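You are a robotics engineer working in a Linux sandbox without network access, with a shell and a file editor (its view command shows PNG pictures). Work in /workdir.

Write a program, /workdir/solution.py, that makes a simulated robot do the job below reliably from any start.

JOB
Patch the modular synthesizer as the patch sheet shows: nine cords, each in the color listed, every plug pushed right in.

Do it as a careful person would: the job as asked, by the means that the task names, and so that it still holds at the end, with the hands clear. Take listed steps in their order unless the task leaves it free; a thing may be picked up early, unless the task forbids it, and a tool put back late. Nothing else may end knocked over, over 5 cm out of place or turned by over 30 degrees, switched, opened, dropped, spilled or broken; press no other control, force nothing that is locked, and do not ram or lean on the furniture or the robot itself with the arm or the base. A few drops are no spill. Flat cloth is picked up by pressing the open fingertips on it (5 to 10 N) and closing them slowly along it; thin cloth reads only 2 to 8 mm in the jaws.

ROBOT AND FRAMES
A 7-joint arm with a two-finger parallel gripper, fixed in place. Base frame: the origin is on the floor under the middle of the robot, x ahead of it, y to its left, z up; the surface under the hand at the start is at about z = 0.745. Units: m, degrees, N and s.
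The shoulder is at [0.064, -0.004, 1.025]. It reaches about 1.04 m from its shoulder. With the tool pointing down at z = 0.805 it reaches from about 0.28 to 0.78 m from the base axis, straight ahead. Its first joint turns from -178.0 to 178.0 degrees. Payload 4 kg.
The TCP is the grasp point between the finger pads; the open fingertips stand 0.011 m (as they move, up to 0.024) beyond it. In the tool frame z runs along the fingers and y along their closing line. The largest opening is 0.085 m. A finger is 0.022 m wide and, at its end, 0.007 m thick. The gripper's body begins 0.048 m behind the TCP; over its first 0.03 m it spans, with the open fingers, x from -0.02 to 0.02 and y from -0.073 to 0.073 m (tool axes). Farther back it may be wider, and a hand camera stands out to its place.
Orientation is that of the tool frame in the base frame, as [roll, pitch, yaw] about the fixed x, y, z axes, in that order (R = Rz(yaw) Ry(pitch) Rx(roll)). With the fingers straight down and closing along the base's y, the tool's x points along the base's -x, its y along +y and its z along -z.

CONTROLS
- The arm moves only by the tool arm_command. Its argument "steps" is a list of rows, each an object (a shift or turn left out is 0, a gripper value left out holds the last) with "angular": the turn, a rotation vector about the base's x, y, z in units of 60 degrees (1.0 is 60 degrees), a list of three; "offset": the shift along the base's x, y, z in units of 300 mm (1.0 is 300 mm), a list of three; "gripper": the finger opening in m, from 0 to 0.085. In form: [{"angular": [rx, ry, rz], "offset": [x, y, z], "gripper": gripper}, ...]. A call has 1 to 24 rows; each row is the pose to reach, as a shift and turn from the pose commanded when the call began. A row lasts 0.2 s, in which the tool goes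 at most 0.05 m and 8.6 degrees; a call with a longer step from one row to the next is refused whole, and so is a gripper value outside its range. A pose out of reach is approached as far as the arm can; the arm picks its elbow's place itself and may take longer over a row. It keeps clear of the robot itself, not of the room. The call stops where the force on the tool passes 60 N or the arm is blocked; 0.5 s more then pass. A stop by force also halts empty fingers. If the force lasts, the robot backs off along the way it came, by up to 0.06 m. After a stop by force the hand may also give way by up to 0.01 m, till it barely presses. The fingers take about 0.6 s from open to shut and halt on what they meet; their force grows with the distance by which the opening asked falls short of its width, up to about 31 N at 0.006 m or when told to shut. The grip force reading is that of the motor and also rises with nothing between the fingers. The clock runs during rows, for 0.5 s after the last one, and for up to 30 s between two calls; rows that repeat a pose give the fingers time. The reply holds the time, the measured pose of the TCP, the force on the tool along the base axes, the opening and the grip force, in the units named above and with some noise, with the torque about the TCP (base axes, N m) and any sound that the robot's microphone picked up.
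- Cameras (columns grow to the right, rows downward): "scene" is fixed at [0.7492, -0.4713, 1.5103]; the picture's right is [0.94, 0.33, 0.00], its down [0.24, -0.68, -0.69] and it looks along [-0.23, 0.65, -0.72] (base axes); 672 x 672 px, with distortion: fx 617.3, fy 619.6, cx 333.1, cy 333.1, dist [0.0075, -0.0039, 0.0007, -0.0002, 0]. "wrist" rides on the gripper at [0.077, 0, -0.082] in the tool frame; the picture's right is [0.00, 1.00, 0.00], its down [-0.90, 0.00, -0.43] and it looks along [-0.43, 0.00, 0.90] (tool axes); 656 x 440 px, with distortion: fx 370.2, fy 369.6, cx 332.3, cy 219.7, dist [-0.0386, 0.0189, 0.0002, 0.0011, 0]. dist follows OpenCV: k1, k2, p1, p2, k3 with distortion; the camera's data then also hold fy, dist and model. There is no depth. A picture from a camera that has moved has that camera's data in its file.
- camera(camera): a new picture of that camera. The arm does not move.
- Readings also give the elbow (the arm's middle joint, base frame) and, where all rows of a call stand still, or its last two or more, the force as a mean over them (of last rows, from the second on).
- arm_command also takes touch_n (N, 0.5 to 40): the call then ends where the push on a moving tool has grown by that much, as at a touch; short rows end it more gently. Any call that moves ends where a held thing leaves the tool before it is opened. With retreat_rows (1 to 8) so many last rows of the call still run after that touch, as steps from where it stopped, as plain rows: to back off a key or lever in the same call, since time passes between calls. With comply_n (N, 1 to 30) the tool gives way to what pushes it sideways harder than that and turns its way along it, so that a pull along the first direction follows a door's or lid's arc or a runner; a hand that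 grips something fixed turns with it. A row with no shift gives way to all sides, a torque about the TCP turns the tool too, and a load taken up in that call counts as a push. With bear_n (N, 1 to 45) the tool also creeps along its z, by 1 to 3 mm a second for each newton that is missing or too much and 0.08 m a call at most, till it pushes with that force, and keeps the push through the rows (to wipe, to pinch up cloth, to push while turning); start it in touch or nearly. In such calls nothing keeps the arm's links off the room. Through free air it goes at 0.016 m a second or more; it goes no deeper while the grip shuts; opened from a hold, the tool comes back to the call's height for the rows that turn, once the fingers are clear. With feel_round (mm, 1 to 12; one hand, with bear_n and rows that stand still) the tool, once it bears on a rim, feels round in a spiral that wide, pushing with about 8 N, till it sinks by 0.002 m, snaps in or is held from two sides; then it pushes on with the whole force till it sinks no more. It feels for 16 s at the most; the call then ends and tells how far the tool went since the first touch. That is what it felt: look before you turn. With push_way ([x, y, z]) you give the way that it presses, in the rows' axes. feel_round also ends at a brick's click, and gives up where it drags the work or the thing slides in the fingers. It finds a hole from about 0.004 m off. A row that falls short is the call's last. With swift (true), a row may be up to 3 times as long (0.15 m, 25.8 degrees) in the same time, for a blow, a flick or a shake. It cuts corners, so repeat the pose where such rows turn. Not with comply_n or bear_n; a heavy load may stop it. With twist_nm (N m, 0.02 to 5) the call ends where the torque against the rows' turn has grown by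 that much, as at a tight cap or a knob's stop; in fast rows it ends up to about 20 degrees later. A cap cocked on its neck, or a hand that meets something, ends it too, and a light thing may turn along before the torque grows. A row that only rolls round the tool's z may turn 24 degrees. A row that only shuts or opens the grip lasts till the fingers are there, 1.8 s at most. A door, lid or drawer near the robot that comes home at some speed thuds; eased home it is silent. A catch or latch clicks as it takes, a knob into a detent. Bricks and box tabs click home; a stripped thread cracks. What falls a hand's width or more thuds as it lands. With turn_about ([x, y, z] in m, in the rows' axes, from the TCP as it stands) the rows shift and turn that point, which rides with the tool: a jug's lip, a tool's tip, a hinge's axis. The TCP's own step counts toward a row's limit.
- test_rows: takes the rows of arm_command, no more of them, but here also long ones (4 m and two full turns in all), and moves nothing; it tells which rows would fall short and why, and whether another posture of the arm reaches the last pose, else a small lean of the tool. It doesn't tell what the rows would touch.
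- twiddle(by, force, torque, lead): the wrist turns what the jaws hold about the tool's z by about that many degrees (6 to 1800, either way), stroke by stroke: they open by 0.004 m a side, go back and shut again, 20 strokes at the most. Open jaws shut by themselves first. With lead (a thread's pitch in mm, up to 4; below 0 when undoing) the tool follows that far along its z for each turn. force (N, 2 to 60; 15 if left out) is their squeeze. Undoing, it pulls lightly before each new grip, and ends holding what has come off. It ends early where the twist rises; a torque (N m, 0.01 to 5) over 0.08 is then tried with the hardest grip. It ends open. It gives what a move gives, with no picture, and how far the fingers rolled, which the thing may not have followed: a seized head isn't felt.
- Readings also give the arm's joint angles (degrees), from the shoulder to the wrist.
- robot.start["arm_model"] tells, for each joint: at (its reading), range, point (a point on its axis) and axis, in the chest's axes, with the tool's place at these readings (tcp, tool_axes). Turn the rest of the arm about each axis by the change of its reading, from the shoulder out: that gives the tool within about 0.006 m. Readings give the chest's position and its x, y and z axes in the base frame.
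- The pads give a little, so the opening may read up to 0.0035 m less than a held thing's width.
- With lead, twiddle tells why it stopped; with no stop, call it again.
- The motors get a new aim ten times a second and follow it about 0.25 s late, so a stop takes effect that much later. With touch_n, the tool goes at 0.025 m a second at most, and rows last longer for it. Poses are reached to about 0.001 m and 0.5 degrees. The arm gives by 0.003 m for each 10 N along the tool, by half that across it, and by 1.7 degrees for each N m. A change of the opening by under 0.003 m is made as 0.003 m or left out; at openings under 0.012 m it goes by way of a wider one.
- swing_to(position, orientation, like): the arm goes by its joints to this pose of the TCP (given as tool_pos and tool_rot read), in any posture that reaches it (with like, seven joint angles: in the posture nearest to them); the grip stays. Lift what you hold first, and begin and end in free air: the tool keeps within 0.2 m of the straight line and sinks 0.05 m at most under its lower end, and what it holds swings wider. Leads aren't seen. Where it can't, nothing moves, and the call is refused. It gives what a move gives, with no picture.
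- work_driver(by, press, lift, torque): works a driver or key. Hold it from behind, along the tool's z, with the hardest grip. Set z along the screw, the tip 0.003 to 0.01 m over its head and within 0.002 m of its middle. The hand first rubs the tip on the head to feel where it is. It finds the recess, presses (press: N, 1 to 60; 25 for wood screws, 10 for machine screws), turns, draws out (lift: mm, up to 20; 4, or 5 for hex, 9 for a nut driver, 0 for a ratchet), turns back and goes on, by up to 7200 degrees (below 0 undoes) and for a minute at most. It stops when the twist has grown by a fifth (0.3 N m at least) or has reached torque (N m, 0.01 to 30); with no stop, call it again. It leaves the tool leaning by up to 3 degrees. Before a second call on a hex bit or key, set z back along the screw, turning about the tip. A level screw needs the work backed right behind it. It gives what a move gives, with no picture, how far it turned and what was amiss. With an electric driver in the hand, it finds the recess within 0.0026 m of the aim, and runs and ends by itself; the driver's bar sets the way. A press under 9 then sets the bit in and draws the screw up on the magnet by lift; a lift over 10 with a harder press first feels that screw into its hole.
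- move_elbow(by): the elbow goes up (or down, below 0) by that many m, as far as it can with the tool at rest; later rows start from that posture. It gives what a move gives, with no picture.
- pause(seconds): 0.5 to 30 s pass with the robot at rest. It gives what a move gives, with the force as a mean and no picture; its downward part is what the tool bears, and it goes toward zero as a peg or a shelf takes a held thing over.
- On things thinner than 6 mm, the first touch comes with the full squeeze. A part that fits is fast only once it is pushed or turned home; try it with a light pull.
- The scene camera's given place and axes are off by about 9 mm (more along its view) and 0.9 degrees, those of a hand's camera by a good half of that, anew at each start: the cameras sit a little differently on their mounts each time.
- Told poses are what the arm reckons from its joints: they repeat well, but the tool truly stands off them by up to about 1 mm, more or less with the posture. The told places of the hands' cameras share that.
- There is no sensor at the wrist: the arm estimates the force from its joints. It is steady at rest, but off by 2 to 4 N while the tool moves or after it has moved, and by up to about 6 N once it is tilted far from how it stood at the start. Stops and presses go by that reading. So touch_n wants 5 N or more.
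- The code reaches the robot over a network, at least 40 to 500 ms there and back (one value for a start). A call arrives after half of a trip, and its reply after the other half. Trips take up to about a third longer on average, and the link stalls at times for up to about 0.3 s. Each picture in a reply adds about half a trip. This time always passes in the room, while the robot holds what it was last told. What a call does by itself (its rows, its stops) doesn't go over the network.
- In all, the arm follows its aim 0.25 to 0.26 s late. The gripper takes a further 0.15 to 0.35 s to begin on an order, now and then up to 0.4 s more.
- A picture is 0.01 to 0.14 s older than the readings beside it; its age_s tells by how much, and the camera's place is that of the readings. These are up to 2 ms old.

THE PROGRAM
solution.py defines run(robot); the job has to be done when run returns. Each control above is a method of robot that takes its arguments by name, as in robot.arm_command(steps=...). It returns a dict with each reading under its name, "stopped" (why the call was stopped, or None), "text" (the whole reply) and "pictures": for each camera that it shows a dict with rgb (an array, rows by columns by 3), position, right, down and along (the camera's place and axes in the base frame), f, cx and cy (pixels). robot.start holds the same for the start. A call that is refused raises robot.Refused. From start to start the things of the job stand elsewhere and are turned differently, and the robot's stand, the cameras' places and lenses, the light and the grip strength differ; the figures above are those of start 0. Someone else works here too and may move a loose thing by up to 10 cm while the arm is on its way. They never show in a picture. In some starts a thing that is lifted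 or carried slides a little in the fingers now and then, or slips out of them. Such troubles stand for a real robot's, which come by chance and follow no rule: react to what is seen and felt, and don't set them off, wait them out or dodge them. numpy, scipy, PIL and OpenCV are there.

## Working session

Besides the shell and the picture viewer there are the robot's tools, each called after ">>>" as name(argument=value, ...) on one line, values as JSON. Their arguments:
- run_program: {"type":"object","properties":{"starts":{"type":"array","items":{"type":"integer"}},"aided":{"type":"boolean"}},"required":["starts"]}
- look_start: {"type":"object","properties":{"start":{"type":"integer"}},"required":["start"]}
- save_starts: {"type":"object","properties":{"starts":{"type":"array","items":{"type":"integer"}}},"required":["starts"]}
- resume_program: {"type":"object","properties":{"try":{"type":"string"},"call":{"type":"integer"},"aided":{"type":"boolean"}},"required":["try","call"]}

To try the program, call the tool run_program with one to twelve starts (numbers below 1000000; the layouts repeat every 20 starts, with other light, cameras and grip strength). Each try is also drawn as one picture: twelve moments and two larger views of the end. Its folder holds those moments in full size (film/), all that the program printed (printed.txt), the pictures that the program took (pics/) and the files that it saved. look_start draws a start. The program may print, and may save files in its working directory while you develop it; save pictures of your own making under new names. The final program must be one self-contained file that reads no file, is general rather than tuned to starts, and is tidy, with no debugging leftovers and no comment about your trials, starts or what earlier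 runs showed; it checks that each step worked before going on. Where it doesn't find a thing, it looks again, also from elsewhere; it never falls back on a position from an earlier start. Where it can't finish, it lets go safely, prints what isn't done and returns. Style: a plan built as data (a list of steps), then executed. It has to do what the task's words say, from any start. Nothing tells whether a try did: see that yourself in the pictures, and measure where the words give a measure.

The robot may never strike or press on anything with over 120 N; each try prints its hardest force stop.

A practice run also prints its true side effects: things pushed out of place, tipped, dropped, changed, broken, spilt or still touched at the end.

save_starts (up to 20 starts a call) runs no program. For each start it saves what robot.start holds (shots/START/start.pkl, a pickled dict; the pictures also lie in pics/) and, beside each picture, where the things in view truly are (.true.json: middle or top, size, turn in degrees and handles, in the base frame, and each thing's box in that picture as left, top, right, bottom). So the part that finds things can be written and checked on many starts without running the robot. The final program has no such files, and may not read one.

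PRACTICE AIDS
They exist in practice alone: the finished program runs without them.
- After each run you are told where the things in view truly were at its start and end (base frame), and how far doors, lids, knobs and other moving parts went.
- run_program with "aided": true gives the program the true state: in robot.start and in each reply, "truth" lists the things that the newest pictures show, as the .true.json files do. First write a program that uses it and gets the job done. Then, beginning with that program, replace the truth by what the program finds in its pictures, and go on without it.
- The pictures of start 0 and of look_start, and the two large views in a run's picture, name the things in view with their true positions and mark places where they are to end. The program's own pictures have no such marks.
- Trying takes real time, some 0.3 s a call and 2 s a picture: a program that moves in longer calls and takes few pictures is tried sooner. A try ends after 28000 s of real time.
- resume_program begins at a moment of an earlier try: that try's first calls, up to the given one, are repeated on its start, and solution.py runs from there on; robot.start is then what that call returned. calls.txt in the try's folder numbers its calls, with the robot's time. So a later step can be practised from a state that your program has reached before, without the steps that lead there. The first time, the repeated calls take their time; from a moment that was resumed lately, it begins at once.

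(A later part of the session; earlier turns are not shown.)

```bash
cd /workdir; cat src/g_skills.py
```

```text
# ---------------------------------------------------------------- the work

STATIONS = [(-0.36, 0.0), (-0.34, -0.18), (-0.11, -0.17), (0.11, -0.17), (0.34, -0.18), (0.36, 0.0)]
HEADINGS = (0, 8, -8, 16, -16, 24, -24, 32, -32, 42, -42)
CARRY_HEIGHT, LAID_REACH = 0.335, 0.235
GOOD_FIT, FAIR_FIT, NO_FIT = 0.0005, 0.0008, 0.0014
MOST_OVERHANG = 0.0048
HOPELESS = 16   # the cost from which a grasp of a plug is not worth trying
# Where a pin feels for its jack, in mm ahead of and beside the place that the pictures give.
SEARCH = [(0, 0), (1.8, 0), (-1.8, 0), (3.6, 0), (-3.6, 0), (0.9, 1.6), (0.9, -1.6), (5.4, 0), (-5.4, 0), (-0.9, 1.6), (-0.9, -1.6),
          (7.2, 0), (-7.2, 0)]


@dataclass
class Landing:
    """Where the free end of a cord is laid while its other end goes into a jack."""
    spot: np.ndarray
    outward: np.ndarray     # from the jack to the spot
    cost: float


class Patcher:
    """The skills that the plan is made of."""

    def __init__(self, robot):
        self.arm = Arm(robot)
        self.room = self.pilot = self.map = None
        self.held = None        # the plug in the hand, in the tool frame
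        self.width = 0.0        # the opening at which it was gripped
        self.loose = []         # plugs on the table at the last survey
        self.cords = []
        self.cord = None        # the one in work
        self.free_ends = {}     # for a jack, where the other end of its cord was last
        self.trail = []         # poses that the held plug has come through
        self.dropped = None     # where a plug was lost
        self.unloaded = 0.0     # the upward force reading before a push
        self.failed = []        # places where a grasp did not work

    # ---- looking

    def find_synthesizer(self):
        """Find the panel, and how the hand camera truly sits."""
        arm = self.arm
        start_view = arm.look()
        panel, share = find_panel(arm.scene())
        if panel is None:
            raise Trouble("the synthesizer is not in the scene picture")
        panel[2, 3] = TABLE_Z + CASE_HEIGHT
        room = self.room = Room(panel)
        self.pilot = Pilot(arm, room)
        views = []
        for x, y in ((-0.06, -0.05), (0.06, -0.08), (-0.15, -0.08)):
            views.append(self.pilot.look_at(room.spot(x, y), 0.38))
            panel, share = find_panel(views[-1]) if views[-1] else (None, 0)
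            log("panel", share)  #DBG
            if share > 0.7:
                break
        else:
            raise Trouble("the hand camera does not find the panel")
        room.panel = panel
        for x, y, distance, turn, lean in ((-0.13, 0.0, 0.2, -20, 10), (0.08, 0.0, 0.22, 25, 0), (0.16, -0.06, 0.32, 0, 0)):
            views.append(self.pilot.look_at(room.spot(x, y, CASE_HEIGHT), distance, about(UP, turn) @ room.back, lean))
        views = [start_view] + [view for view in views if view]
        panel, correction, fingers = calibrate(views, panel, arm.told_mount)
        share = np.median([fit_panel([view], panel, (0.003, 0.0015))[1] for view in views[1:]])
        log("calibrated", panel_numbers(panel), correction, fingers, share)  #DBG
        if share < 0.7 or fingers < 0.35:
            raise Trouble("the pictures of the panel and the fingers do not agree")
        room.panel, arm.correction = panel, correction

    def survey(self, everywhere):
        """Map the loose cords; places where none lay before are left out, unless `everywhere` is set."""
        room = self.room
        known = np.concatenate([cord.path for cord in self.cords]) if self.cords and not everywhere else None
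        spots = [room.spot(x, y) for x, y in STATIONS]
        if known is not None:
            nearest = set(norm(known[:, None] - np.array(spots)).argmin(1))
            spots = [spot for k, spot in enumerate(spots) if k in nearest or k in (2, 3)]
        if (self.arm.pose[:3, 3] - room.panel[:3, 3]) @ room.right > 0:
            spots.reverse()
        views = [view for view in (self.pilot.look_at(spot, 0.34) for spot in spots) if view]
        self.follow_panel(views)
        self.map, self.loose = TableMap(room, views), plugs_on_table(room, views)
        self.cords = self.map.cords(self.loose)
        log("survey", [v.n for v in views], [(c.plug.colour[0], *np.round(room.local(c.plug.middle)[:2] * 1e3).astype(int).tolist(), c.other is not None, c.covered) for c in self.cords])  #DBG

    def refit_panel(self, views):
        """The panel's pose as these views give it, and how well they agree with it; a small move of the case is followed."""
        room, fits = self.room, []
        for reaches in ((), (0.006,), (0.012, 0.006)):
            fits.append(fit_panel(views, room.panel, reaches + (0.003, 0.0015)))
            if fits[-1][1] > 0.8:
                break
        panel, share = max(fits, key=lambda fit: fit[1])
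        log("  panel moved", (panel[:3, 3] - room.panel[:3, 3]) * 1e3, len(fits), share)  #DBG
        if share > 0.6 and norm(panel[:2, 3] - room.panel[:2, 3]) > 0.002:
            room.panel = shifted(panel, UP * (room.panel[2, 3] - panel[2, 3]))
        return panel, share

    def sight_jack(self, jack):
        """Where a jack is, by a new view."""
        panel, share = self.refit_panel([self.arm.look()])
        if share < 0.4:
            raise Trouble("the panel is not where it was")
        return apply(panel, JACKS[jack])

    def follow_panel(self, views):
        """Find the panel anew if it has been moved."""
        if views and self.refit_panel(views)[1] < 0.5:
            panel, share = max((find_panel(view) for view in views), key=lambda fit: fit[1])
            log("PANEL anew", share, None if panel is None else panel_numbers(panel))  #DBG
            if share > 0.6:
                self.room.panel = fit_panel(views, panel, (0.003, 0.0015))[0]

    def seen_bare(self, jack, views):
        """Whether a view shows nothing standing in a jack, and none shows its plug; other cords may hide it."""
        foot = self.room.jack(jack) + np.outer(np.linspace(0.002, 0.016, 8), UP)
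        views = [view for view in views if view and view.shows(view.project(foot)).all()]
        own = [np.mean(colour_depth(view, self.room.plugged[jack], foot)[0] > 0) for view in views]
        covered = [np.mean(sample(view.cords.astype(np.float32), view.project(foot)) > 0.5) for view in views]
        log("CHECK", jack, np.round(own, 2), np.round(covered, 2))  #DBG
        return bool(views) and max(own) < 0.55 and min(covered) < 0.55

    def search(self, colour, target, distance, wanted):
        """Plugs of a colour that are loose around a place, in any attitude, and the views that show them."""
        room = self.room
        standing = np.array([room.jack(name) + UP * BARREL / 2 for name in room.plugged] + [np.zeros(3)])

        def possible(points):
            heights = points[:, 2] - room.table
            return wanted(points) & (heights > 0) & (heights < 0.16) & (norm(points[:, None] - standing).min(1) > 0.012)

        views = [self.pilot.look_at(target, distance, lean=lean, aside=aside * distance) for lean, aside in ((0, -0.3), (22, 0), (0, 0.3))]
        views = [view for view in views if view]
        plugs = [fit_plug(views, plug) for view in views for plug in lying_plugs(view, colour, room.table)]
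        plugs = distinct([plug for plug in plugs + plugs_in_space(views, colour, possible)
                          if plug.misfit < 0.0006 and possible(plug.at(np.array([-BARREL, 0]))).all() and spread(views, plug) > 8])
        log("  search", [v.n for v in views], *[f"{np.round(room.local(p.front) * 1e3)}{np.round(p.axis @ room.panel[:3, :3], 1)}{p.misfit * 1e3:.2f}" for p in plugs])  #DBG
        return plugs, views

    def lay_there(self, plug):
        """Whether this plug is one of those that lay on the table at the last survey."""
        return any(old.colour == plug.colour and norm(old.middle - plug.middle) < 0.012 and old.axis @ plug.axis > 0.85 for old in self.loose)

    def may_be_tied(self, point, colour):
        """Whether a point is within the reach of a cord of this colour that has just one end plugged in."""
        plugged = self.room.plugged
        roots = [a if a in plugged else b for own, a, b in PATCH_SHEET if own == colour and (a in plugged) != (b in plugged)]
        return any(norm(self.room.jack(root) - point) < CORD_LENGTH + 0.03 for root in roots)

    def failures_at(self, point, reach):
        return sum(norm(place - point) < reach for place in self.failed)

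    # ---- taking a plug

    def best_grasp(self, plug, table_map=None, others=(), grasps=None):
        """The cheapest grasp that the arm reaches and that keeps the hand clear, or None."""
        room = self.room
        grasps = grasps or possible_grasps(plug, room)
        if not grasps:
            return None
        tools = np.array([grasp.pose_for(plug, room) for grasp in grasps])
        _, margins = self.arm.kinematics.postures(tools)
        hindered = table_map.in_the_way(table_map.heights(others), plug, tools) if table_map else np.zeros(len(tools))
        for grasp, margin, count in zip(grasps, margins, hindered):
            grasp.cost += max(12 - margin, 0) / 3 + 1.5 * min(count, 8) + 0.1 * count if margin > 4 else np.inf
        best = None
        for grasp, tool in sorted(zip(grasps, tools), key=lambda pair: pair[0].cost):
            if grasp.cost >= (best.cost if best else np.inf):
                break
            clearance = room.hand_clearance([tool, shifted(tool, grasp.out * 0.035)], touching=True).min()
            grasp.cost += max(0.008 - clearance, 0) * 500
            if clearance > 0.0025 and (best is None or grasp.cost < best.cost):
                best = grasp
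        return best

    def examine(self, plug, grasp):
        """Look at a plug closely, from both sides; gives its pose and the views."""
        tool = grasp.pose_for(plug, self.room)
        heading, views = level(tool[:3, 0] + tool[:3, 2]), []

        def suits(tool):
            eye = apply(tool, CAMERA_MOUNT[:3, 3])
            sides = np.cross([eye] + [view.place for view in views] - plug.middle, plug.axis)
            return (np.all(angle_between(sides[0], sides[1:]) > 17) and self.room.in_sight(eye, plug.middle)
                    and self.arm.would_show(tool, plug.at(np.array([-0.036, -0.012, 0.004]))))

        for aside, lean in ((0.065, -20), (-0.065, -20), (0, -20), (0.12, 0), (-0.12, 0), (0.04, 15), (-0.04, 15)):
            view = self.pilot.look_at(plug.middle, 0.19, heading, lean, aside, suits) if len(views) < 4 else None
            views += [view] if view else []
            if view and len(views) > 1:
                fitted = settle(views, plug, self.room)
                if fitted.misfit < (GOOD_FIT if len(views) < 3 else FAIR_FIT) and spread(views, fitted) > 16:
                    return fitted, views
        self.failed.append(plug.middle)
        raise Trouble("the plug is not to be made out where it was")

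    def take(self, plug, grasp):
        """Look at a plug closely, choose the grasp anew and grip it; tells whether it is now held fit for a jack."""
        arm, room = self.arm, self.room
        plug, views = self.examine(plug, grasp)
        x, y, _ = room.local(plug.middle)
        around = TableMap(room, views, (x - 0.08, y - 0.08), (x + 0.08, y + 0.08), plug)
        grasp = self.best_grasp(plug, around, [other for other in plugs_on_table(room, views) if norm(other.middle - plug.middle) > 0.008])
        self.failed.append(plug.middle)
        if grasp is None:
            raise Trouble("the plug cannot be gripped")
        self.pilot.approach(shifted(grasp.pose_for(plug, room), grasp.out * 0.035))
        near = arm.look()
        plug = settle(views + [near], plug, room)
        log("  take", (room.local(plug.front) * 1e3).round(), (plug.axis @ room.panel[:3, :3]).round(2), "misfit %.2f near %.2f" % (plug.misfit * 1e3, plug_misfit([near], plug.colour, plug.front, plug.axis)[0] * 1e3), grasp.slant, grasp.camera, grasp.out.round(2), grasp.cost)  #DBG
        if shows_plug(near, plug) and plug_misfit([near], plug.colour, plug.front, plug.axis)[0] > NO_FIT:
            raise Trouble("the plug is no longer where it was")
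        self.pick_up(plug, grasp.pose_for(plug, room), grasp.out, 0.0075, 0.0108)
        self.failed.pop()
        log("  overhang", grasp.fits_jack, overhang(arm.view, self.held))  #DBG
        return grasp.fits_jack and overhang(arm.view, self.held) < MOST_OVERHANG

    def pick_up(self, plug, tool, out, thinnest, thickest):
        """Go in to the tool pose from `out`, close the fingers, check the width of what they hold and lift it."""
        arm = self.arm
        arm.move(tool, step=0.012, rest=1)
        if (arm.pose[:3, 3] - tool[:3, 3]) @ out < 0.0025:
            arm.grip(0.0)
        if not thinnest < arm.gap < thickest:
            arm.look(True)  #DBG
            arm.grip(OPENING)
            arm.shift(out * 0.035)
            raise Trouble("the fingers did not get hold")
        held = plug.moved(inverse(arm.look().tool))
        log("  held", held.front, held.axis, arm.gap, arm.reply["gripper_force"])  #DBG
        self.held, self.width = Plug(plug.colour, held.front * [1, 0, 1], unit(held.axis * [1, 0, 1])), arm.gap
        self.trail = [shifted(arm.aim, UP * 0.004)]
        self.carry([shifted(arm.aim, unit(out + UP) * 0.04)], 0.015)

    def carry(self, poses, step=0.025, rest=0):
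        done = self.arm.move(*poses, step=step, rest=rest)
        if not done:
            self.arm.move(self.arm.aim, rest=2)
        self.check_grip()
        if not done:
            raise Trouble("the arm could not carry the plug all the way")
        self.trail += poses

    def check_grip(self):
        if self.arm.gap < max(self.width - 0.0022, 0.001):
            self.dropped = apply(self.arm.pose, PINCH)
            raise Trouble("the plug slipped from the fingers")

    def put_down(self, places, tether=None):
        """Lay the held plug flat on the table, at the first that will do of these places for its tip, each with its direction."""
        arm, choices = self.arm, []
        for cost, (tip, axis) in enumerate(places):
            tool = placing(self.held, tip * [1, 1, 0] + UP * (self.room.table + BARREL_RADIUS + 0.0005), axis, -UP)
            tool = shifted(tool, UP * max(0, self.room.table + 0.0007 - apply(tool, FINGERTIPS)[:, 2].min()))
            for height, long_way in itertools.product((0.04, 0.08, 0.13), (False, True)):
                start, end = self.pilot.raised(arm.aim, height), self.pilot.raised(tool, height)
                choices.append((cost + 10 * height + 2 * long_way, [[start, *turning(start, end, long_way), shifted(tool, UP * 0.015)], [tool]]))
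        legs = self.pilot.best_path(choices, tether)
        if legs is None:
            raise Trouble("there is no place to put the plug down")
        self.carry(legs[0], 0.02)
        self.carry(legs[1], 0.008)
        arm.grip(OPENING)
< truncated lines 267-501 >
...lay_clear()
            raise Trouble("a cord had to be laid clear first")
        self.insert(jack)

    def find_dropped_cord(self, colour):
        """A cord that was lost over the synthesizer, and how to grip it; or None twice."""
        if self.dropped is None or self.room.local(self.dropped)[1] < -0.2:
            return None, None
        x, y, _ = self.room.local(self.dropped)
        plugs, _ = self.search(colour, self.room.spot(x, min(y, -0.08)), 0.36, lambda points: norm(points - self.dropped) < 0.45)
        choices = [(Cord(plug, None, plug.at(np.array([-0.04, 0]))), self.best_grasp(plug)) for plug in plugs
                   if not (self.lay_there(plug) or self.may_be_tied(plug.middle, colour) or self.failures_at(plug.middle, 0.015) > 1)]
        return min((choice for choice in choices if choice[1]), key=lambda choice: choice[1].cost, default=(None, None))

    def choose_lead(self, colour):
        """The piece of a lead that is best to grip, best of all a little behind a plug, and how; or None twice."""
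        ends = np.array([plug.middle for plug in self.loose if plug.colour == colour] + [np.zeros(3)])
        jacks = np.array([self.room.jack(name) for name in self.room.plugged] + [np.zeros(3)])
        pieces = [(25 * min(abs(norm(ends - piece.middle).min() - 0.055), 0.12) + 7 * self.failures_at(piece.middle, 0.03)
                   + 60 * max(0.15 - norm(jacks - piece.middle).min(), 0), piece)
                  for piece in self.map.leads(colour) if not self.may_be_tied(piece.middle, colour)]
        best = (HOPELESS, None, None)
        for cost, piece in sorted(pieces, key=lambda item: item[0]):
            grasp = self.best_grasp(piece, self.map, self.loose, lead_grasps()) if cost < best[0] else None
            if grasp and cost + grasp.cost < best[0]:
                best = (cost + grasp.cost, piece, grasp)
        log("  leads", len(pieces), best[0], best[1] and self.room.local(best[1].middle), best[2])  #DBG
        return best[1:]

    def take_by_lead(self, colour):
        """Grip a cord by its lead, where none of its plugs can be taken."""
        room = self.room
        piece, grasp = self.choose_lead(colour)
        if piece is None:
            self.dropped = room.spot(0, -0.05)
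            raise Trouble(f"no {colour} cord can be taken")
        self.failed.append(piece.middle)
        self.pilot.approach(shifted(grasp.pose_for(piece, room), UP * 0.05))
        x, y, _ = room.local(piece.middle)
        pieces = TableMap(room, [self.arm.look()], (x - 0.025, y - 0.025), (x + 0.025, y + 0.025)).leads(colour, 0.001)
        seen = min(pieces, key=lambda other: norm(other.middle - piece.middle), default=None)
        if seen is None or norm(seen.middle - piece.middle) > 0.008:
            raise Trouble("the lead is no longer where it was")
        log("  lead moved", (seen.middle - piece.middle) * 1e3)  #DBG
        piece = piece.moved(pose(seen.middle - piece.middle))
        self.pick_up(piece, shifted(grasp.pose_for(piece, room), -UP * 0.001), UP, 0.0015, 0.006)

    def lay_clear(self):
        """Draw the held cord past the case to a clear place where the arm works easily."""
        room, plug = self.room, self.held.moved(self.arm.aim)
        room_left, start = self.map.room_left(self.cord), room.spot(*room.local(plug.middle)[:2])
        places = []
        for x, y in itertools.product(np.linspace(-0.36, 0.36, 19), (-0.14, -0.165, -0.19)):
            spot = room.spot(x, y)
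            clearances = room.clearance(np.linspace(start, spot, 30))
            if norm(spot - start) > 0.08 and clearances.min() > min(0.025, clearances[0] - 0.003):
                for turn in (0, 35, -35):
                    axis = about(UP, turn) @ level(spot - start)
                    laid = Plug(plug.colour, spot - PIN * axis + UP * BARREL_RADIUS, axis)
                    near = room.hand_clearance([Grasp(UP, 68, 1, 0).pose_for(laid, room)], touching=True)[0]
                    cost = self.spot_cost(room_left, spot, axis) + 8 * abs(norm(spot - start) - 0.18) + abs(turn) / 35 + 500 * max(0.008 - near, 0)
                    places.append((cost, spot, axis))
        places = [place[1:] for place in sorted(places, key=lambda place: place[0])[:10]]
        log("  clear", [(room.local(spot)[:2] * 1e3).round().tolist() for spot, _ in places])  #DBG
        self.put_down(places if self.cord else [(spot, level(plug.axis)) for spot, _ in places[:5]] + places)

    def lay_cord(self, jack):
        """Lift the held cord, lay its free end out on the table and bring the held plug over the jack; tells whether the arm can."""
        for landing in self.landings(jack, self.cord):
            legs = self.pilot.best_path(self.ways_with_cord(jack, landing))
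            if legs:
                break
        else:
            return False
        log("  landing", self.room.local(landing.spot), landing.cost)  #DBG
        self.free_ends[jack] = landing.spot - 0.03 * landing.outward
        self.loose = [plug for plug in self.loose if norm(self.cord.path[[0, -1]] - plug.at(-BARREL - RELIEF)).min() > 0.012]
        self.carry(legs[0], 0.022, rest=6)
        self.arm.scene()  #DBG
        self.carry(legs[1], 0.014)
        self.carry(legs[2], 0.018)
        self.arm.scene()  #DBG
        return True

    def ways_with_cord(self, jack, landing):
        """Ways to lift the whole cord, trail its free end to the landing and bring the held plug over the jack."""
        room, held, start = self.room, self.held, self.arm.aim
        hook, outward = held.at(-0.085), landing.outward
        here, touchdown = apply(start, hook), landing.spot + 0.05 * outward
        headings = [(cost + max(40 - angle_between(-heading, outward), 0) / 10, heading) for cost, heading in self.headings(held, jack)]
        choices = []
        for dip, skew, pull, long_way in itertools.product((65, 40), (0, 0.5), (0, 0.08, 0.16), (False, True)):
            turn = holding(held, -level(outward + skew * room.back), leaning(room.back, 90 - dip))
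            x, y, _ = room.local(here - pull * self.pilot.outward(here))
            top = pose(room.spot(x, max(y, -0.2), CARRY_HEIGHT), turn, hook)
            lift = [*turning(start, top, long_way), pose(room.spot(x, np.clip(y, -0.2, -0.15), CARRY_HEIGHT), turn, hook),
                    pose(touchdown + UP * CARRY_HEIGHT, turn, hook)]
            lay = [pose(touchdown + UP * height - outward * back, turn, hook) for height, back in ((0.31, 0.005), (0.27, 0.075), (0.215, 0.135))]
            for cost, heading in headings:
                arrive = [placing(held, room.jack(jack) + UP * height - heading * short, -UP, heading) for height, short in ((0.06, 0.025), (0.03, 0))]
                home = [placing(held, room.jack(jack) - UP * PIN, -UP, heading)]
                choices.append((cost + (65 - dip) / 40 + skew + 12 * pull + 0.5 * long_way, [lift, lay, arrive, home]))
        return choices

    # ---- the second end

    def find_free_end(self, jack):
        """The plug at the other end of the cord that is in this jack, or None."""
        room, colour = self.room, self.room.plugged[jack]
        root = room.jack(jack) + UP * (BARREL + RELIEF)
        near, self.dropped = self.free_ends.get(jack, root) if self.dropped is None else self.dropped, None
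        last = list(room.plugged.values()).count(colour) == 2 * [line[0] for line in PATCH_SHEET].count(colour) - 1
        plugs, seen = [], []

        def likeliest(candidates):
            return min(candidates, key=lambda plug: norm(plug.middle - near) + 200 * plug.misfit + 0.3 * self.lay_there(plug), default=None)

        for (x, y, _), distance in ((room.local(near), 0.28), (JACKS[jack] - [0, 0.07, 0], 0.38), (room.local(near), 0.2)):
            found, views = self.search(colour, room.spot(x, min(y, -0.04)), distance, lambda points: norm(points - root) < CORD_LENGTH + 0.01)
            plugs, seen = distinct(plugs + found), seen + views
            sure = [plug for plug in plugs if last or (views and leads_onto_panel(views, plug, room))]
            log("  sure", [(room.local(p.front) * 1e3).round().tolist() for p in sure])  #DBG
            if sure:
                return likeliest(sure)
            new = [plug for plug in plugs if not self.lay_there(plug)]
            if new and distance > 0.3:
                whole = [cord.plug for cord in TableMap(room, seen).cords(plugs_on_table(room, seen, [colour])) if cord.other]
                new = [plug for plug in new if all(norm(plug.middle - other.middle) > 0.008 for other in whole)]
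            if len(seen) > 3 and len(new) == 1 and norm(new[0].middle - near) < 0.12:
                return new[0]
        return None

    def second_end(self, first, jack):
        """Plug the free end of the cord that is in the jack `first` into the other jack."""
        log("STEP put a", self.room.plugged[first], "plug into", jack, 2)  #DBG
        room = self.room
        root = room.jack(first) + UP * (BARREL + RELIEF)

        def tether(path):
            return norm(path[:, :3, :3] @ self.held.at(-BARREL - RELIEF) + path[:, :3, 3] - root).max() < CORD_LENGTH - 0.035

        plug = self.find_free_end(first)
        grasp = plug and self.failures_at(plug.middle, 0.02) % 3 < 2 and self.best_grasp(plug)
        if not grasp:
            self.failed.append(self.free_ends.get(first, root))
            self.unplug(first)
            if self.lay_cord(first):
                self.insert(first)
            else:
                self.lay_clear()
            raise Trouble("the cord had to be laid anew")
        self.free_ends[first] = plug.middle
        legs = self.pilot.best_path(self.ways_with_free_end(jack), tether) if self.take(plug, grasp) else None
        if legs is None:
            landings = sorted(self.landings(first, self.cord), key=lambda landing: landing.cost + 10 * norm(landing.spot - plug.middle))
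            self.free_ends[first] = self.put_down([(landing.spot - landing.outward * short, about(UP, turn) @ landing.outward)
                                                   for landing in landings[:2] for short in (0, 0.03) for turn in (0, 25, -25)], tether)
            self.failed.append(plug.middle)
            raise Trouble("the free end had to be laid out anew")
        self.carry(legs[0], 0.02)
        self.carry(legs[1], 0.014)
        self.arm.scene()  #DBG
        self.insert(jack)

    def ways_with_free_end(self, jack):
        """Ways to bring the held plug over the jack so that the slack of its cord falls to the back."""
        room, held, start = self.room, self.held, self.arm.aim
        place, choices = room.jack(jack), []
        for (cost, heading), tilt, height, long_way in itertools.product(self.headings(held, jack), (50, 30), (0.15, 0.11), (False, True)):
            def tilted(tip, degrees):
                return placing(held, tip, leaning(-heading, degrees), heading)

            lifted, over = self.pilot.raised(start, 0.15), tilted(place + UP * height, tilt)
            lower = [tilted(place + UP * 0.065 + heading * 0.015, tilt * 0.8), tilted(place + UP * 0.03, 0)]
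            choices.append((cost + (50 - tilt) / 20 + 15 * (0.15 - height) + 3 * long_way,
                            [[lifted, *turning(lifted, over, long_way)], lower, [tilted(place - UP * PIN, 0)]]))
        return choices

    # ---- the steps of the plan

    def patch(self, colour, first, second):
        """Join two jacks with a cord of this colour, going on from whichever end is in already."""
        plugged = self.room.plugged
        if first not in plugged and second not in plugged:
            self.first_end(colour, first)
        for done, jack in ((first, second), (second, first)):
            if jack not in plugged:
                self.second_end(done, jack)

    def check_plugs(self):
        """Look whether each plug still stands in its jack."""
        room = self.room
        views = [self.pilot.look_at(room.spot(x, -0.02, CASE_HEIGHT), 0.3, lean=35) for x in (-0.14, 0, 0.14)]
        gone = [jack for jack in room.plugged if self.seen_bare(jack, views)]
        for jack in gone:
            del room.plugged[jack]
            self.dropped = room.jack(jack)
        if gone:
            raise Trouble("no plug is seen in " + ", ".join(gone))

    def stand_clear(self):
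        self.arm.move(self.pilot.raised(self.arm.aim, 0.28), grip=OPENING)

    def recover(self):
        """Take what the hand holds back the way it came and let go of it; then see whether the panel has been moved."""
        arm = self.arm
        if self.held is not None and arm.gap > 0.002 and self.trail:
            arm.move(*self.trail[::-1], step=0.018)
            self.dropped = apply(arm.pose, PINCH)
        self.held, self.trail = None, []
        arm.grip(OPENING)
        if self.pilot:
            arm.move(shifted(arm.aim, -0.04 * arm.aim[:3, 2]), self.pilot.raised(shifted(arm.aim, -0.04 * arm.aim[:3, 2]), 0.12))
            view = self.pilot.look_at(self.room.spot(0, -0.07), 0.38)
            if view:
                self.follow_panel([view])


# ---------------------------------------------------------------- the plan

@dataclass
class Step:
    text: str
    skill: object
    arguments: tuple = ()
    attempts: int = 1


def make_plan():
    plan = [Step("find the synthesizer", Patcher.find_synthesizer, attempts=3)]
    for line, backward in WORK_ORDER:
        colour, *jacks = PATCH_SHEET[line]
        first, second = jacks[::-1] if backward else jacks
        plan.append(Step(f"join {first} and {second} in {colour}", Patcher.patch, (colour, first, second), attempts=14))
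    return plan + [Step("check the plugs", Patcher.check_plugs)]


def execute(step, patcher):
    """Carry out a step, with a recovery after each attempt that fails; tells whether it worked."""
    for attempt in range(step.attempts):
        if time.time() - patcher.arm.began > 6500: return False  #DBG
        log("PLAN", step.text, attempt)  #DBG
        try:
            step.skill(patcher, *step.arguments)
            return True
        except Exception as fault:
            print(f"{step.text}: {fault}")
            log("TROUBLE", fault, "" if isinstance(fault, Trouble) else "CRASH " + __import__("traceback").format_exc()); patcher.arm.scene()  #DBG
        try:
            patcher.recover()
        except Exception as fault:
            print(f"recovery: {fault}")
            log("TROUBLE recovery", fault, "" if isinstance(fault, Trouble) else "CRASH " + __import__("traceback").format_exc())  #DBG
    return False


def run(robot):
    patcher = Patcher(robot)
    first, *work = make_plan()
    undone = [first] + work
    if execute(first, patcher):
        for _ in range(2):
            undone = [step for step in work if not execute(step, patcher)]
            if not undone:
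                break
        patcher.stand_clear()
    print("not done: " + "; ".join(step.text for step in undone) if undone else "all nine cords are patched")
```

```bash
cd /workdir; sed -n 262,505p src/g_skills.py
```

```text
        if legs is None:
            raise Trouble("there is no place to put the plug down")
        self.carry(legs[0], 0.02)
        self.carry(legs[1], 0.008)
        arm.grip(OPENING)
        self.held, place = None, apply(arm.pose, PINCH)
        arm.shift(UP * 0.05, step=0.02)
        return place

    # ---- plugging in

    def headings(self, held, jack):
        """Directions from which the hand can put a held plug into a jack, each with its cost."""
        room = Room(self.room.panel, {name: colour for name, colour in self.room.plugged.items() if name != jack})
        headings = [about(UP, angle) @ room.back for angle in HEADINGS]
        homes = [placing(held, room.jack(jack) - UP * PIN, -UP, heading) for heading in headings]
        clearances = room.hand_clearance(homes, touching=True)
        return [(abs(angle) / 12 + max(0.008 - clearance, 0) * 400, heading)
                for angle, heading, clearance in zip(HEADINGS, headings, clearances) if clearance > 0.002]

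    def hover(self, jack, heading):
        """Lower the held plug to just over a jack; gives where the jack is and where the pin is to be aimed."""
        place, shift = self.room.jack(jack), np.inf
        for height in (0.016, 0.007):
            self.carry([placing(self.held, place + UP * height, -UP, heading)], 0.008, rest=1)
            place = self.sight_jack(jack)
            shift = min(shift, overhang(self.arm.view, self.held))
        log("  hover overhang", shift)  #DBG
        if shift > MOST_OVERHANG and not self.failures_at(place, 0.005):
            self.failed.append(place)
            raise Trouble("the plug has moved in the fingers")
        return place, place + heading * 0.8 * shift * (0.0018 < shift < MOST_OVERHANG)

    def insert(self, jack):
        """Put the held plug, which stands upright over the jack, in; then let go of it."""
        arm, room = self.arm, self.room
        heading, surface = level(arm.aim[:3, 2]), None
        place, aim = self.hover(jack, heading)
        for ahead, aside in SEARCH:
            target = aim + (heading * ahead + np.cross(heading, UP) * aside) / 1000 - UP * (surface or 0)
            depth = self.feel_for_hole(target, heading, 0.0024 if surface is None else 0.0018)
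            if depth > 0.007:
                break
            surface = depth if surface is None else surface + min(depth, 0)
            self.carry([placing(self.held, target + UP * (0.004 - min(depth, 0)), -UP, heading)], 0.004)
            arm.look(True)  #DBG
        else:
            raise Trouble("the pin does not find the jack")
        load = self.press(self.held, 20, PIN + 0.0012 - depth)
        log("RESULT", jack, "snap" if arm.snapped else "NO SNAP", (ahead, aside), "load %.1f" % load, "surface", surface)  #DBG
        room.plugged[jack], self.held = self.held.colour, None
        self.release()
        pressed = arm.snapped or self.press_home(jack, place, heading)
        self.back_off()
        arm.look(); self.seen_bare(jack, [arm.view])  #DBG
        if not arm.snapped and (not pressed or self.seen_bare(jack, [arm.look()])):
            del room.plugged[jack]
            self.dropped = place
            raise Trouble("the plug does not stand in the jack")

    def back_off(self):
        aim = self.arm.aim
        self.arm.move(shifted(aim, -0.035 * aim[:3, 2]), shifted(aim, -0.07 * aim[:3, 2] + 0.03 * UP), step=0.018)

    def step_down(self, plug, target, upright, gain, way=1):
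        """Lower a held plug by 2 mm, keeping it upright over the target although the arm gives and drifts under the load."""
        arm = self.arm
        tip, aimed = apply(arm.pose, plug.at(PIN)), apply(arm.aim, plug.at(PIN))
        drift = arm.kinematics.drift(arm.joints) * 0.8 * (way * (tip[2] - aimed[2]) > 0.0015)
        turn = rotation(0.7 * rotation_vector(upright @ arm.pose[:3, :3].T)) @ arm.aim[:3, :3]
        arm.move(pose(aimed + gain * (target - tip) * [1, 1, 0] - (UP + drift) * 0.002 * way, turn, plug.at(PIN)))
        tip, aimed = apply(arm.pose, plug.at(PIN)), apply(arm.aim, plug.at(PIN))
        frame = axes(UP, np.cross(level(upright[:, 2]), UP)); log("   push", ((tip - target) @ frame * 1e3).round(1), ((tip - aimed) @ frame * 1e3).round(1), (arm.force @ frame).round(1), arm.gap)  #DBG
        return target[2] - tip[2], tip[2] - aimed[2]

    def wiggle(self):
        """Circle a little under the load, which frees a pin that binds in its jack."""
        angles = np.linspace(0, 2 * np.pi, 9)
        circle = [shifted(self.arm.aim, 0.0025 * np.array([np.cos(angle), np.sin(angle), 0])) for angle in angles]
        self.arm.follow(circle + [self.arm.aim])

    def feel_for_hole(self, target, heading, rim):
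        """Lower the held plug until it stops or is well in, and give its depth; only past `rim` is it pushed with some force."""
        arm, upright = self.arm, holding(self.held, -UP, heading)
        arm.snapped, self.unloaded = False, arm.force[2]
        for _ in range(25):
            depth, give = self.step_down(self.held, target, upright, 0.45)
            self.check_grip()
            if depth < 0.005 and arm.gap < self.width - 0.0003:
                raise Trouble("the plug gives way in the fingers")
            if depth > 0.007 or give > (0.0028 if depth < rim else 0.0105):
                break
            if give > 0.007:
                self.wiggle()
        return depth

    def press(self, plug, limit, travel):
        """Push a gripped plug down until it snaps in, the load passes `limit` or the hand has gone `travel`; gives the highest load."""
        arm, gap, highest = self.arm, self.arm.gap, 0.0
        target, upright = apply(arm.pose, plug.at(PIN)), holding(plug, -UP, level(arm.pose[:3, 2]))
        for _ in range(40):
            depth, _ = self.step_down(plug, target, upright, 0.45)
            highest = max(highest, arm.force[2] - self.unloaded)
            if arm.snapped or depth > travel or abs(arm.gap - gap) > 0.002:
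                break
            if highest > 12:
                self.wiggle()
            if arm.snapped or highest > limit:
                break
        return highest

    def release(self):
        """Take the load off a plug in its jack, and open the fingers."""
        self.arm.move(self.arm.pose, step=0.005)
        self.arm.grip(OPENING)
        self.arm.look()

    def press_home(self, jack, place, heading):
        """Push a plug right in with the fingers closed on its strain relief, so that they bear on the barrel's rim.

        Tells whether it has snapped in or taken the whole load.
        """
        arm, turn = self.arm, axes(leaning(heading, 74), UP)
        for standing_out in (0.003, 0.0065, 0.0):
            plug = Plug(self.room.plugged[jack], place + UP * standing_out, -UP)
            tool = pose(plug.at(-BARREL - 0.002) + heading * 0.007, turn, np.array([-FINGER_HALF_WIDTH, 0, FINGER_END]))
            arm.move(shifted(arm.aim, UP * 0.004), tool, step=0.008, turn=4, rest=1)
            arm.look()
            arm.move(tool, rest=1)
            arm.grip(0.0)
            self.unloaded, gap, load = arm.force[2], arm.gap, 0.0
            log("  relief", arm.gap); arm.look(True)  #DBG
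            if 0.003 < gap < 0.008:
                load = self.press(plug.moved(inverse(arm.pose)), 42, 0.012)
            log("RESULT2", jack, "snap" if arm.snapped else "NO SNAP", "load %.1f" % load, gap, arm.gap); arm.look(True)  #DBG
            self.release()
            if arm.snapped or load > 42:
                return True
        return False

    def reach_for(self, jack):
        """Bring the open hand before the plug in a jack; gives the plug as it will be held, and the hand's heading."""
        room = self.room
        plug = Plug(room.plugged[jack], room.jack(jack), -UP)
        held, ways = plug.moved(inverse(Grasp(-room.back, 68, 1, 0).tool(plug, 0.0065))), []
        for cost, heading in self.headings(held, jack):
            home = placing(held, plug.at(PIN), -UP, heading)
            before = shifted(home, -0.04 * home[:3, 2] + 0.01 * UP)
            ways.append((cost + max(20 - self.arm.kinematics.postures([home, before])[1].min(), 0) / 4, before, heading))
        for _, before, heading in sorted(ways, key=lambda way: way[0])[:3]:
            if self.pilot.travel(before):
                return held, heading
        raise Trouble("the plug cannot be reached to be pulled out")

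    def unplug(self, jack):
        """Pull the plug out of a jack, and keep hold of it."""
        arm, room = self.arm, self.room
        held, heading = self.reach_for(jack)
        place = self.sight_jack(jack)
        arm.move(placing(held, place - UP * PIN, -UP, heading), step=0.01, rest=1)
        arm.grip(0.0)
        rest, low = arm.force[2], arm.pose[2, 3]
        for _ in range(25):
            self.step_down(held, place, holding(held, -UP, heading), 0.45, -1)
            if arm.gap < 0.007 or arm.pose[2, 3] - low > PIN + 0.003 or rest - arm.force[2] > 30:
                break
            if rest - arm.force[2] > 8:
                self.wiggle()
        log("UNPLUG", jack, arm.gap, arm.pose[2, 3] - low); arm.look(True)  #DBG
        if arm.gap < 0.007 or arm.pose[2, 3] - low < PIN:
            self.release()
            arm.snapped = False
            self.press_home(jack, place, heading)
            self.back_off()
            raise Trouble("the plug does not come out")
        del room.plugged[jack]
        self.held, self.width, self.trail = held, arm.gap, []
        self.carry([shifted(arm.pose, UP * 0.02)], 0.012)
        arm.shift(UP * 0.01 - heading * 0.09, step=0.012)
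        self.check_grip()
        self.trail = [arm.aim]

    # ---- the first end of a cord

    def spot_cost(self, room_left, spot, direction):
        """How much may go wrong in taking up a plug that has been laid at this spot."""
        far = max(norm((spot - self.arm.kinematics.shoulder)[:2]) - 0.6, 0)
        return 6 * self.map.crowding(room_left, spot, direction) + 25 * far + 2 * sum(self.failures_at(spot, reach) for reach in (0.05, 0.11))

    def landings(self, jack, cord):
        """Places beside a jack for the cord's free end, the clearest first."""
        room, room_left = self.room, self.map.room_left(cord)
        x, y, _ = JACKS[jack]
        landings = []
        for angle in np.radians([39, 46, 53, 60, -39, -46, -53, -60]):
            across, front = x + LAID_REACH * np.sin(angle), y - LAID_REACH * np.cos(angle)
            spot, beside = room.spot(across, front), abs(across) > CASE_HIGH[0] + 0.09
            outward = level(spot - room.jack(jack))
            if front > -0.205 and (front < -0.13 or beside):
                cost = max(40 * abs(front + 0.19) - 1.5 * beside, 0) + self.spot_cost(room_left, spot, outward)
                landings.append(Landing(spot, outward, cost))
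        return sorted(landings, key=lambda landing: landing.cost)

    def cord_cost(self, cord):
        """How much may go wrong in lifting this cord off the table."""
        met = [other for other in self.cords
               if other.plug is not cord.plug and other.plug is not cord.other and norm(cord.path[:, None] - other.path).min() < 0.004]
        alike = sum(other.plug.colour == cord.plug.colour for other in met)
        frees = any(other.plug.colour != cord.plug.colour and other.covered > 1 for other in met)
        x, y, _ = self.room.local(cord.path.mean(0))
        return 6 * min(cord.covered, 2) + 2 * alike - 5 * frees + 9 * (cord.other is None) + 8 * min(abs(x), 0.4) + 4 * max(y + 0.2, 0)

    def choose_cord(self, colour, jack):
        """The cord of this colour that is best to take, and how to grip its plug; or None twice."""
        choices = []
        for cord in self.cords:
            if cord.plug.colour == colour and (cord.other or not self.may_be_tied(cord.plug.middle, colour)):
                grasp = self.best_grasp(cord.plug, self.map, self.loose)
                cost = (grasp.cost if grasp else np.inf) + 7 * self.failures_at(cord.plug.middle, 0.015)
                log("   cord", self.room.local(cord.plug.middle)[:2], cost, self.cord_cost(cord))  #DBG
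                if cost < HOPELESS:
                    choices.append((cost + self.cord_cost(cord) + self.landings(jack, cord)[0].cost, cord, grasp))
        log("  choices", [round(float(c[0]), 1) for c in choices])  #DBG
        return min(choices, key=lambda choice: choice[0], default=(0, None, None))[1:]

    def first_end(self, colour, jack):
        """Take a cord of this colour off the table and plug it into the jack."""
        log("STEP put a", colour, "plug into", jack, 1)  #DBG
        cord, grasp = self.find_dropped_cord(colour)
        for everywhere in (False, True)[self.dropped is not None or not self.cords:]:
            self.survey(everywhere)
            if cord is None:
                cord, grasp = self.choose_cord(colour, jack)
            if cord is not None:
                break
        self.cord, self.dropped = cord, None
        if cord is None:
            self.take_by_lead(colour)
        if cord is None or not (self.take(cord.plug, grasp) and self.lay_cord(jack)):
            self.lay_clear()
            raise Trouble("a cord had to be laid clear first")
        self.insert(jack)

    def find_dropped_cord(self, colour):
```

```bash
cd /workdir; cat dev/t57.py dev/L.py dev/ed.py; cat src/c_plugs.py
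```

```text
import L
from L import *
low=[]
for d in sorted(glob.glob('/workdir/runs/01[78]_start*')):
    text=open(d+'/log.txt').read(); i=text.find('\nCHECK')
    if i<0: continue
    ns=re.findall(r'#(\d+) look',text[:i])[-3:]; s=int(d.split('start')[1]); p=state(int(d.split('/')[-1][:3]),s,int(ns[-1])); vs=[load(d,int(n)) for n in ns]
    L.log=lambda t,j,a,b: low.append((max(max(a,default=9),min(b,default=9)),s,j,a,b))
    for j in p.room.plugged: p.seen_bare(j,vs)
print(len(low)); [print(*x) for x in sorted(low,key=lambda x:x[0])[:6]]
import sys,glob,pickle,json,os,time
import numpy as np, cv2
src=''.join(open(f).read() for f in sorted(glob.glob('/workdir/src/*.py')))
exec(compile(src,'all','exec'),globals())
np.set_printoptions(precision=4,suppress=True,linewidth=200)
def log(*a): print(*[np.round(x, 4) if isinstance(x, (np.ndarray, float)) else x for x in a])
def rundir(r,s=None): return glob.glob(f'/workdir/runs/{int(r):03d}_start{"*" if s is None else s}')[0]
def load(d,n,corr=None):
    m=pickle.load(open(f'{d}/d/{n:04d}.pkl','rb')); pic=dict(m['pic']); pic['rgb']=cv2.imread(f'{d}/d/{n:04d}.png')[:,:,::-1].copy()
    v=View(pic,m['gap']); v.meta=m; v.n=n
    v.tm=m['mount'] if 'mount' in m else inverse(m['tool'])@v.told
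    return v.mount_on_hand(v.tm,m['corr'] if corr is None else corr)
def views(d,corr=None): return [load(d,int(os.path.basename(f)[:4]),corr) for f in sorted(glob.glob(f'{d}/d/*.pkl'))]
def tile(ims,cols,sc=1,out='/workdir/v/a.png'):
    ims=[cv2.resize(im,None,fx=sc,fy=sc,interpolation=cv2.INTER_AREA if sc<1 else cv2.INTER_CUBIC) if sc!=1 else im for im in ims]
    H=max(i.shape[0] for i in ims); W=max(i.shape[1] for i in ims)
    ims=[cv2.copyMakeBorder(i,0,H-i.shape[0],0,W-i.shape[1],0) for i in ims]
    while len(ims)%cols: ims.append(ims[0]*0)
    cv2.imwrite(out,np.vstack([np.hstack(ims[i:i+cols]) for i in range(0,len(ims),cols)]))
def bgr(v,g=0.8): return (255*(v.rgb[:,:,::-1]/255.)**g).astype('uint8').copy()
def ip(p,k=1): return tuple(int(round(float(x))) for x in np.clip((np.asarray(p)+0.5)*k-0.5,-5000,5000))
def draw_plug(im,v,p,k=1,col=(0,255,0),txt=True):
    a,b=v.project(p.at(np.array([-BARREL,PIN])))
    for q in v.project(outline(p.front,p.axis,v.place)): cv2.circle(im,ip(q,k),1 if k>1 else 0,col,-1)
    cv2.line(im,ip(a,k),ip(b,k),col,1); cv2.circle(im,ip(b,k),2,col,-1)
    if txt: cv2.putText(im,'%.2f'%(p.misfit*1e3),ip(b+[3,0],k),0,.35,(255,255,255),1)
def truth(s):
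    out=[]
    for f in glob.glob(f'/workdir/shots/{s%20}/pics/*.true.json'):
        out+=json.load(open(f))["things"]
    return out
def zoom(v,centre,half,k,plugs=(),colour=None,g=0.8):
    x,y=np.round(v.project(centre)).astype(int); hx,hy=half if isinstance(half,tuple) else (half,half); x=int(np.clip(x,hx,v.rgb.shape[1]-hx)); y=int(np.clip(y,hy,v.rgb.shape[0]-hy))
    im=cv2.resize(bgr(v,g)[y-hy:y+hy,x-hx:x+hx],None,fx=k,fy=k,interpolation=cv2.INTER_CUBIC); o=np.array([x-hx,y-hy])
    if colour:
        f=cv2.resize(v.field(colour)[y-hy:y+hy,x-hx:x+hx],None,fx=k,fy=k,interpolation=cv2.INTER_LINEAR)
        cs,_=cv2.findContours((f>0).astype('uint8'),cv2.RETR_LIST,cv2.CHAIN_APPROX_NONE); cv2.drawContours(im,cs,-1,(255,255,0),1)
    for p in plugs:
        for q in v.project(outline(p.front,p.axis,v.place)): cv2.circle(im,ip(q-o,k),2,(0,255,0),-1)
        cv2.circle(im,ip(v.project(p.at(PIN))-o,k),3,(0,255,255),1)
    cv2.putText(im,str(getattr(v,'n','')),(3,14),0,.5,(255,255,255),1)
    zoom.o=o
    return im
def show_map(M,cords=(),crop=None):
    im=np.where(M.seen[...,None],90,30)*np.ones(3); im=im.astype('uint8')
    for c,col in zip(COLOURS,((0,220,220),(255,120,30),(40,40,255))): im[M.depth[c]>0]=col
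    for k in cords:
        M.draw(im,k.path,(255,255,255) if k.other is not None else (255,0,255),1); M.draw(im,k.plug.at(np.array([-BARREL,PIN])),(0,255,0),1)
    im=im[::-1].copy()
    for k in cords:
        x,y=M.cells(k.plug.at(PIN)); cv2.putText(im,'%d'%k.covered,(int(x),im.shape[0]-int(y)),0,.4,(255,255,255),1)
    return im

import re
class FakeArm:
    def __init__(s,start): s.kinematics=Kinematics(pickle.load(open(f'/workdir/shots/{start%20}/start.pkl','rb')))
def state(run,start,n):
    """Patcher as it was after call n (joints, pose, plugged, held)"""
    d=rundir(run,start); text=open(d+'/log.txt').read(); i=re.search(rf'^    #{n} ',text,re.M).end(); j=text.index('\n',i); before=text[:j]
    nums=lambda s: np.array([float(x) for x in s.split()])
    p=Patcher.__new__(Patcher); p.arm=FakeArm(start); p.failed=[]; p.loose=[]; p.dropped=None
    p.room=Room(panel_pose(nums(re.findall(r'calibrated \[([^\]]*)\]',before)[-1])))
    col={j:c for c,*js in PATCH_SHEET for j in js}
    for k,jack in re.findall(r'^(RESULT|UNPLUG) (\w+: \w+)',before,re.M):
        if k=='RESULT': p.room.plugged[jack]=col[jack]
        else: p.room.plugged.pop(jack,None)
    p.arm.joints=np.radians(nums(re.findall(r'F \[[^\]]*\] [\d.]+ \[([^\]]*)\]',before)[-1]))
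    pl,tu,_,_=p.arm.kinematics.forward(p.arm.joints[None]); p.arm.aim=p.arm.pose=pose(pl[0],tu[0])
    h=re.findall(r'held \[([^\]]*)\] \[([^\]]*)\]',before)
    if h: p.held=Plug('red',nums(h[-1][0])*[1,0,1],unit(nums(h[-1][1])*[1,0,1]))
    p.pilot=Pilot(p.arm,p.room); p.d=d
    return p
class SimArm(FakeArm):
    gap=0.016
    def set(s,q): s.joints=q; s.aim=s.pose=s.kinematics.poses(q[None])[0]
    def follow(s,rows,grip=None,**k):
        (q,),(m,),_,_=s.kinematics.track(s.joints,[rows]); s.hist.append('r%d'%len(rows) if m>-1 else 'FAIL')
        if m>-1: s.set(q); s.aim=s.pose=rows[-1]
        return m>-1
    def move(s,*poses,**k): return s.follow(path_through([s.aim,*poses]))
    def swing(s,goal,q): s.hist.append('S' if norm(goal[:3,3]-s.aim[:3,3])>0.35 or np.abs(q-s.joints)[:6].max()>0.72 else 's'); s.set(q); return True
    def look(s): s.hist.append('L'); return True
    def reaches(s,r): return True
def simulated(p,start):
    a=SimArm(start); a.hist=[]; a.set(p.arm.joints); p.arm=a; p.pilot=Pilot(a,p.room); return p
import glob
def where(a):
    fs=[f for f in sorted(glob.glob('/workdir/src/*.py')) if a in open(f).read()]
    assert len(fs)==1,(a,fs); s=open(fs[0]).read(); assert s.count(a)==1,(a,s.count(a)); return fs[0],s
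def sub(a,b):
    f,s=where(a); open(f,'w').write(s.replace(a,b))
def cut(a,z,b):
    """replace from marker a up to (not including) marker z; z=None: to the end of the file"""
    f,s=where(a); i=s.index(a); j=len(s) if z is None else s.index(z,i+1); open(f,'w').write(s[:i]+b+s[j:])
# ---------------------------------------------------------------- finding plugs

@dataclass
class Plug:
    colour: str
    front: np.ndarray    # middle of the barrel's front face
    axis: np.ndarray     # from the cord to the pin
    misfit: float = 0.0  # of its outline in the pictures, in metres

    def at(self, along):
        return self.front + np.multiply.outer(along, self.axis)

    @property
    def middle(self):
        return self.at(-BARREL / 2)

    def moved(self, frame):
        return Plug(self.colour, apply(frame, self.front), frame[:3, :3] @ self.axis, self.misfit)


def outline_table():
    """Points of a plug's coloured outline: place along it, radius, angle from its side toward its front."""
    half = [(s, BARREL_RADIUS, 0) for s in np.linspace(-0.023, -0.002, 7)]
    half += [(-0.027, 0.0036, 0), (-0.03, 0.0032, 0), (-0.033, 0.0027, 0)]
    half += [(0, BARREL_RADIUS, angle) for angle in (20, 40, 55, 70, 84)]
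    return np.array(half + [(s, radius, 180 - angle) for s, radius, angle in half])


OUTLINE = outline_table()


def outline(front, axis, eye):
    """Points in space on the outline of plugs as seen from `eye`; works on arrays of plugs."""
    sight = unit(eye - front + axis * BARREL / 2)
    side = unit(np.cross(axis, sight))
    forward = np.cross(side, axis) * np.where(np.sum(axis * sight, -1, keepdims=True) < 0, 1, -1)
    along, radius, angle = (OUTLINE[:, k, None] for k in range(3))
    return (front[..., None, :] + along * axis[..., None, :]
            + radius * (np.cos(np.radians(angle)) * side[..., None, :] + np.sin(np.radians(angle)) * forward[..., None, :]))


def colour_depth(view, colour, points):
    """How far, in metres, points appear inside a colour, and which of them the view shows."""
    pixels = view.project(points)
    return sample(view.field(colour), pixels) * view.pixel_size(points), view.shows(pixels)


def plug_misfit(views, colour, front, axis):
    """Mean distance of plugs' outlines from the outline of their colour, over the views that show them."""
    total, count = 0.0, 0.0
    spine = front[..., None, :] + np.array([-0.004, -0.012, -0.021, -0.03, -0.039])[:, None] * axis[..., None, :]
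    for view in views:
        depth, shown = colour_depth(view, colour, outline(front, axis, view.place))
        inner, _ = colour_depth(view, colour, spine)
        error = np.minimum(np.abs(depth), 0.002).mean(-1) + np.clip(0.0005 - inner, 0, 0.002).mean(-1)
        seen = shown.mean(-1) > 0.9
        total, count = total + error * seen, count + seen
    return np.where(count > 0, total / np.maximum(count, 1), 1.0), count


def shows_plug(view, plug):
    return view.shows(view.project(outline(plug.front, plug.axis, view.place))).mean() > 0.9


def lying_on(ground):
    return [(0.0, ground + BARREL_RADIUS), (-BARREL, ground + BARREL_RADIUS)]


def fit_plug(views, plug, rests=()):
    """Fit a plug to the views that show it; `rests` are places along it whose heights are known."""
    views = [view for view in views if shows_plug(view, plug)]
    across = axes(plug.axis, np.roll(plug.axis, 1) * [1, -1, 1] + 1e-3)[:, :2]

    def unpack(x):
        axis = unit(plug.axis + across @ x[3:] / 20)
        return plug.middle + x[:3] / 1000 + axis * BARREL / 2, axis

    def misfit(x):
        front, axis = unpack(x)
        parts = [colour_depth(view, plug.colour, outline(front, axis, view.place))[0] * 1000 for view in views]
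        parts += [np.full(12, (front[2] + along * axis[2] - height) * 1000) for along, height in rests]
        return np.concatenate(parts + [x * 0.03])

    x = robust_fit(misfit, np.zeros(5), 0.1, (0.8, 0.5, 0.3, 0.3, 0.3, 0.3))
    front, axis = unpack(x)
    return Plug(plug.colour, front, axis, float(plug_misfit(views, plug.colour, front, axis)[0]))


def sphere_directions(count):
    k = np.arange(count) + 0.5
    z, angle = 1 - 2 * k / count, np.pi * (1 + 5 ** 0.5) * k
    return np.column_stack([np.sqrt(1 - z * z) * np.cos(angle), np.sqrt(1 - z * z) * np.sin(angle), z])


def ridge_pixels(view, colour):
    """Pixels along the middle of a colour's patches, and the half width there."""
    field = view.field(colour)
    rows, columns = np.nonzero((field > 1.0) & (field > cv2.dilate(field, disc(1)) - 0.3))
    return np.column_stack([columns, rows]).astype(float), field[rows, columns]


def best_plugs(views, colour, seeds, scores, directions, limit, rests=(), views_needed=1):
    """Plugs that fit at the seed points, the best first."""
    plugs = []
    shifts = np.linspace(-0.01, 0.01, 7)[:, None, None] + BARREL / 2
    for _ in range(16):
        if not len(seeds):
            break
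        near = norm(seeds - seeds[scores.argmax()]) < 0.012
        weights = np.exp((scores[near] - scores.max()) / 0.0003)
        centre = weights @ seeds[near] / weights.sum()
        fronts = (centre + shifts * directions).reshape(-1, 3)
        tried = np.tile(directions, (len(shifts), 1))
        errors, count = plug_misfit(views, colour, fronts, tried)
        errors[count < views_needed] = 1
        first = errors.argmin()
        second = np.where(tried @ tried[first] < 0.5, errors, 1).argmin()
        fits = [fit_plug(views, Plug(colour, fronts[k], tried[k]), rests) for k in (first, second) if errors[k] < 0.0016]
        plug = min(fits, key=lambda fit: fit.misfit, default=None)
        if plug is not None and plug.misfit < limit:
            plugs.append(plug)
            near |= norm(seeds[:, None] - plug.at(np.linspace(-0.03, 0, 7))).min(1) < 0.006
        seeds, scores = seeds[~near], scores[~near]
    return distinct(plugs)


def distinct(plugs):
    kept = []
    for plug in sorted(plugs, key=lambda plug: plug.misfit):
        spine = plug.at(np.linspace(-BARREL, 0, 6))
        if all(other.colour != plug.colour or norm(spine - other.middle).min() > 0.007 for other in kept):
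            kept.append(plug)
    return kept


def lying_plugs(view, colour, table):
    """Plugs of a colour that lie on the table, from one view."""
    pixels, half_width = ridge_pixels(view, colour)
    if not len(pixels):
        return []
    rays = view.rays(pixels)
    height = table + BARREL_RADIUS
    points = view.place + rays * ((height - view.place[2]) / np.minimum(rays[:, 2], -0.05))[:, None]
    radius = half_width * view.pixel_size(points)
    thick = (radius > 0.0031) & (radius < 0.007) & (rays[:, 2] < -0.3)
    angles = np.radians(np.arange(0, 360, 10))
    directions = np.column_stack([np.cos(angles), np.sin(angles), 0 * angles])
    return best_plugs([view], colour, points[thick], -np.abs(radius[thick] - 0.0045), directions, 0.0007, lying_on(table))


def plugs_in_space(views, colour, wanted):
    """Plugs of a colour in any attitude, from views taken from several places; `wanted` limits the search."""
    seeds = []
    for view in views:
        pixels, half_width = ridge_pixels(view, colour)
        if len(pixels):
            depths = np.outer(view.focal[0] * BARREL_RADIUS / half_width, np.linspace(0.72, 1.3, 40))
            points = (view.place + view.rays(pixels)[:, None] * depths[..., None]).reshape(-1, 3)
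            seeds.append(points[wanted(points)])
    seeds = np.concatenate(seeds or [np.zeros((0, 3))])
    if not len(seeds):
        return []
    depths, shown = map(np.array, zip(*(colour_depth(view, colour, seeds) for view in views)))
    thick = shown & (depths > 0.003)
    good = (thick.sum(0) >= 2) & (thick.sum(0) >= shown.sum(0) - 1)
    scores = np.where(thick, np.minimum(depths, 0.0045) - 0.0025, 0).sum(0)
    plugs = best_plugs(views, colour, seeds[good], scores[good], sphere_directions(220), 0.0008, views_needed=2)
    return [plug for plug in plugs if wanted(plug.middle[None])[0]]
```

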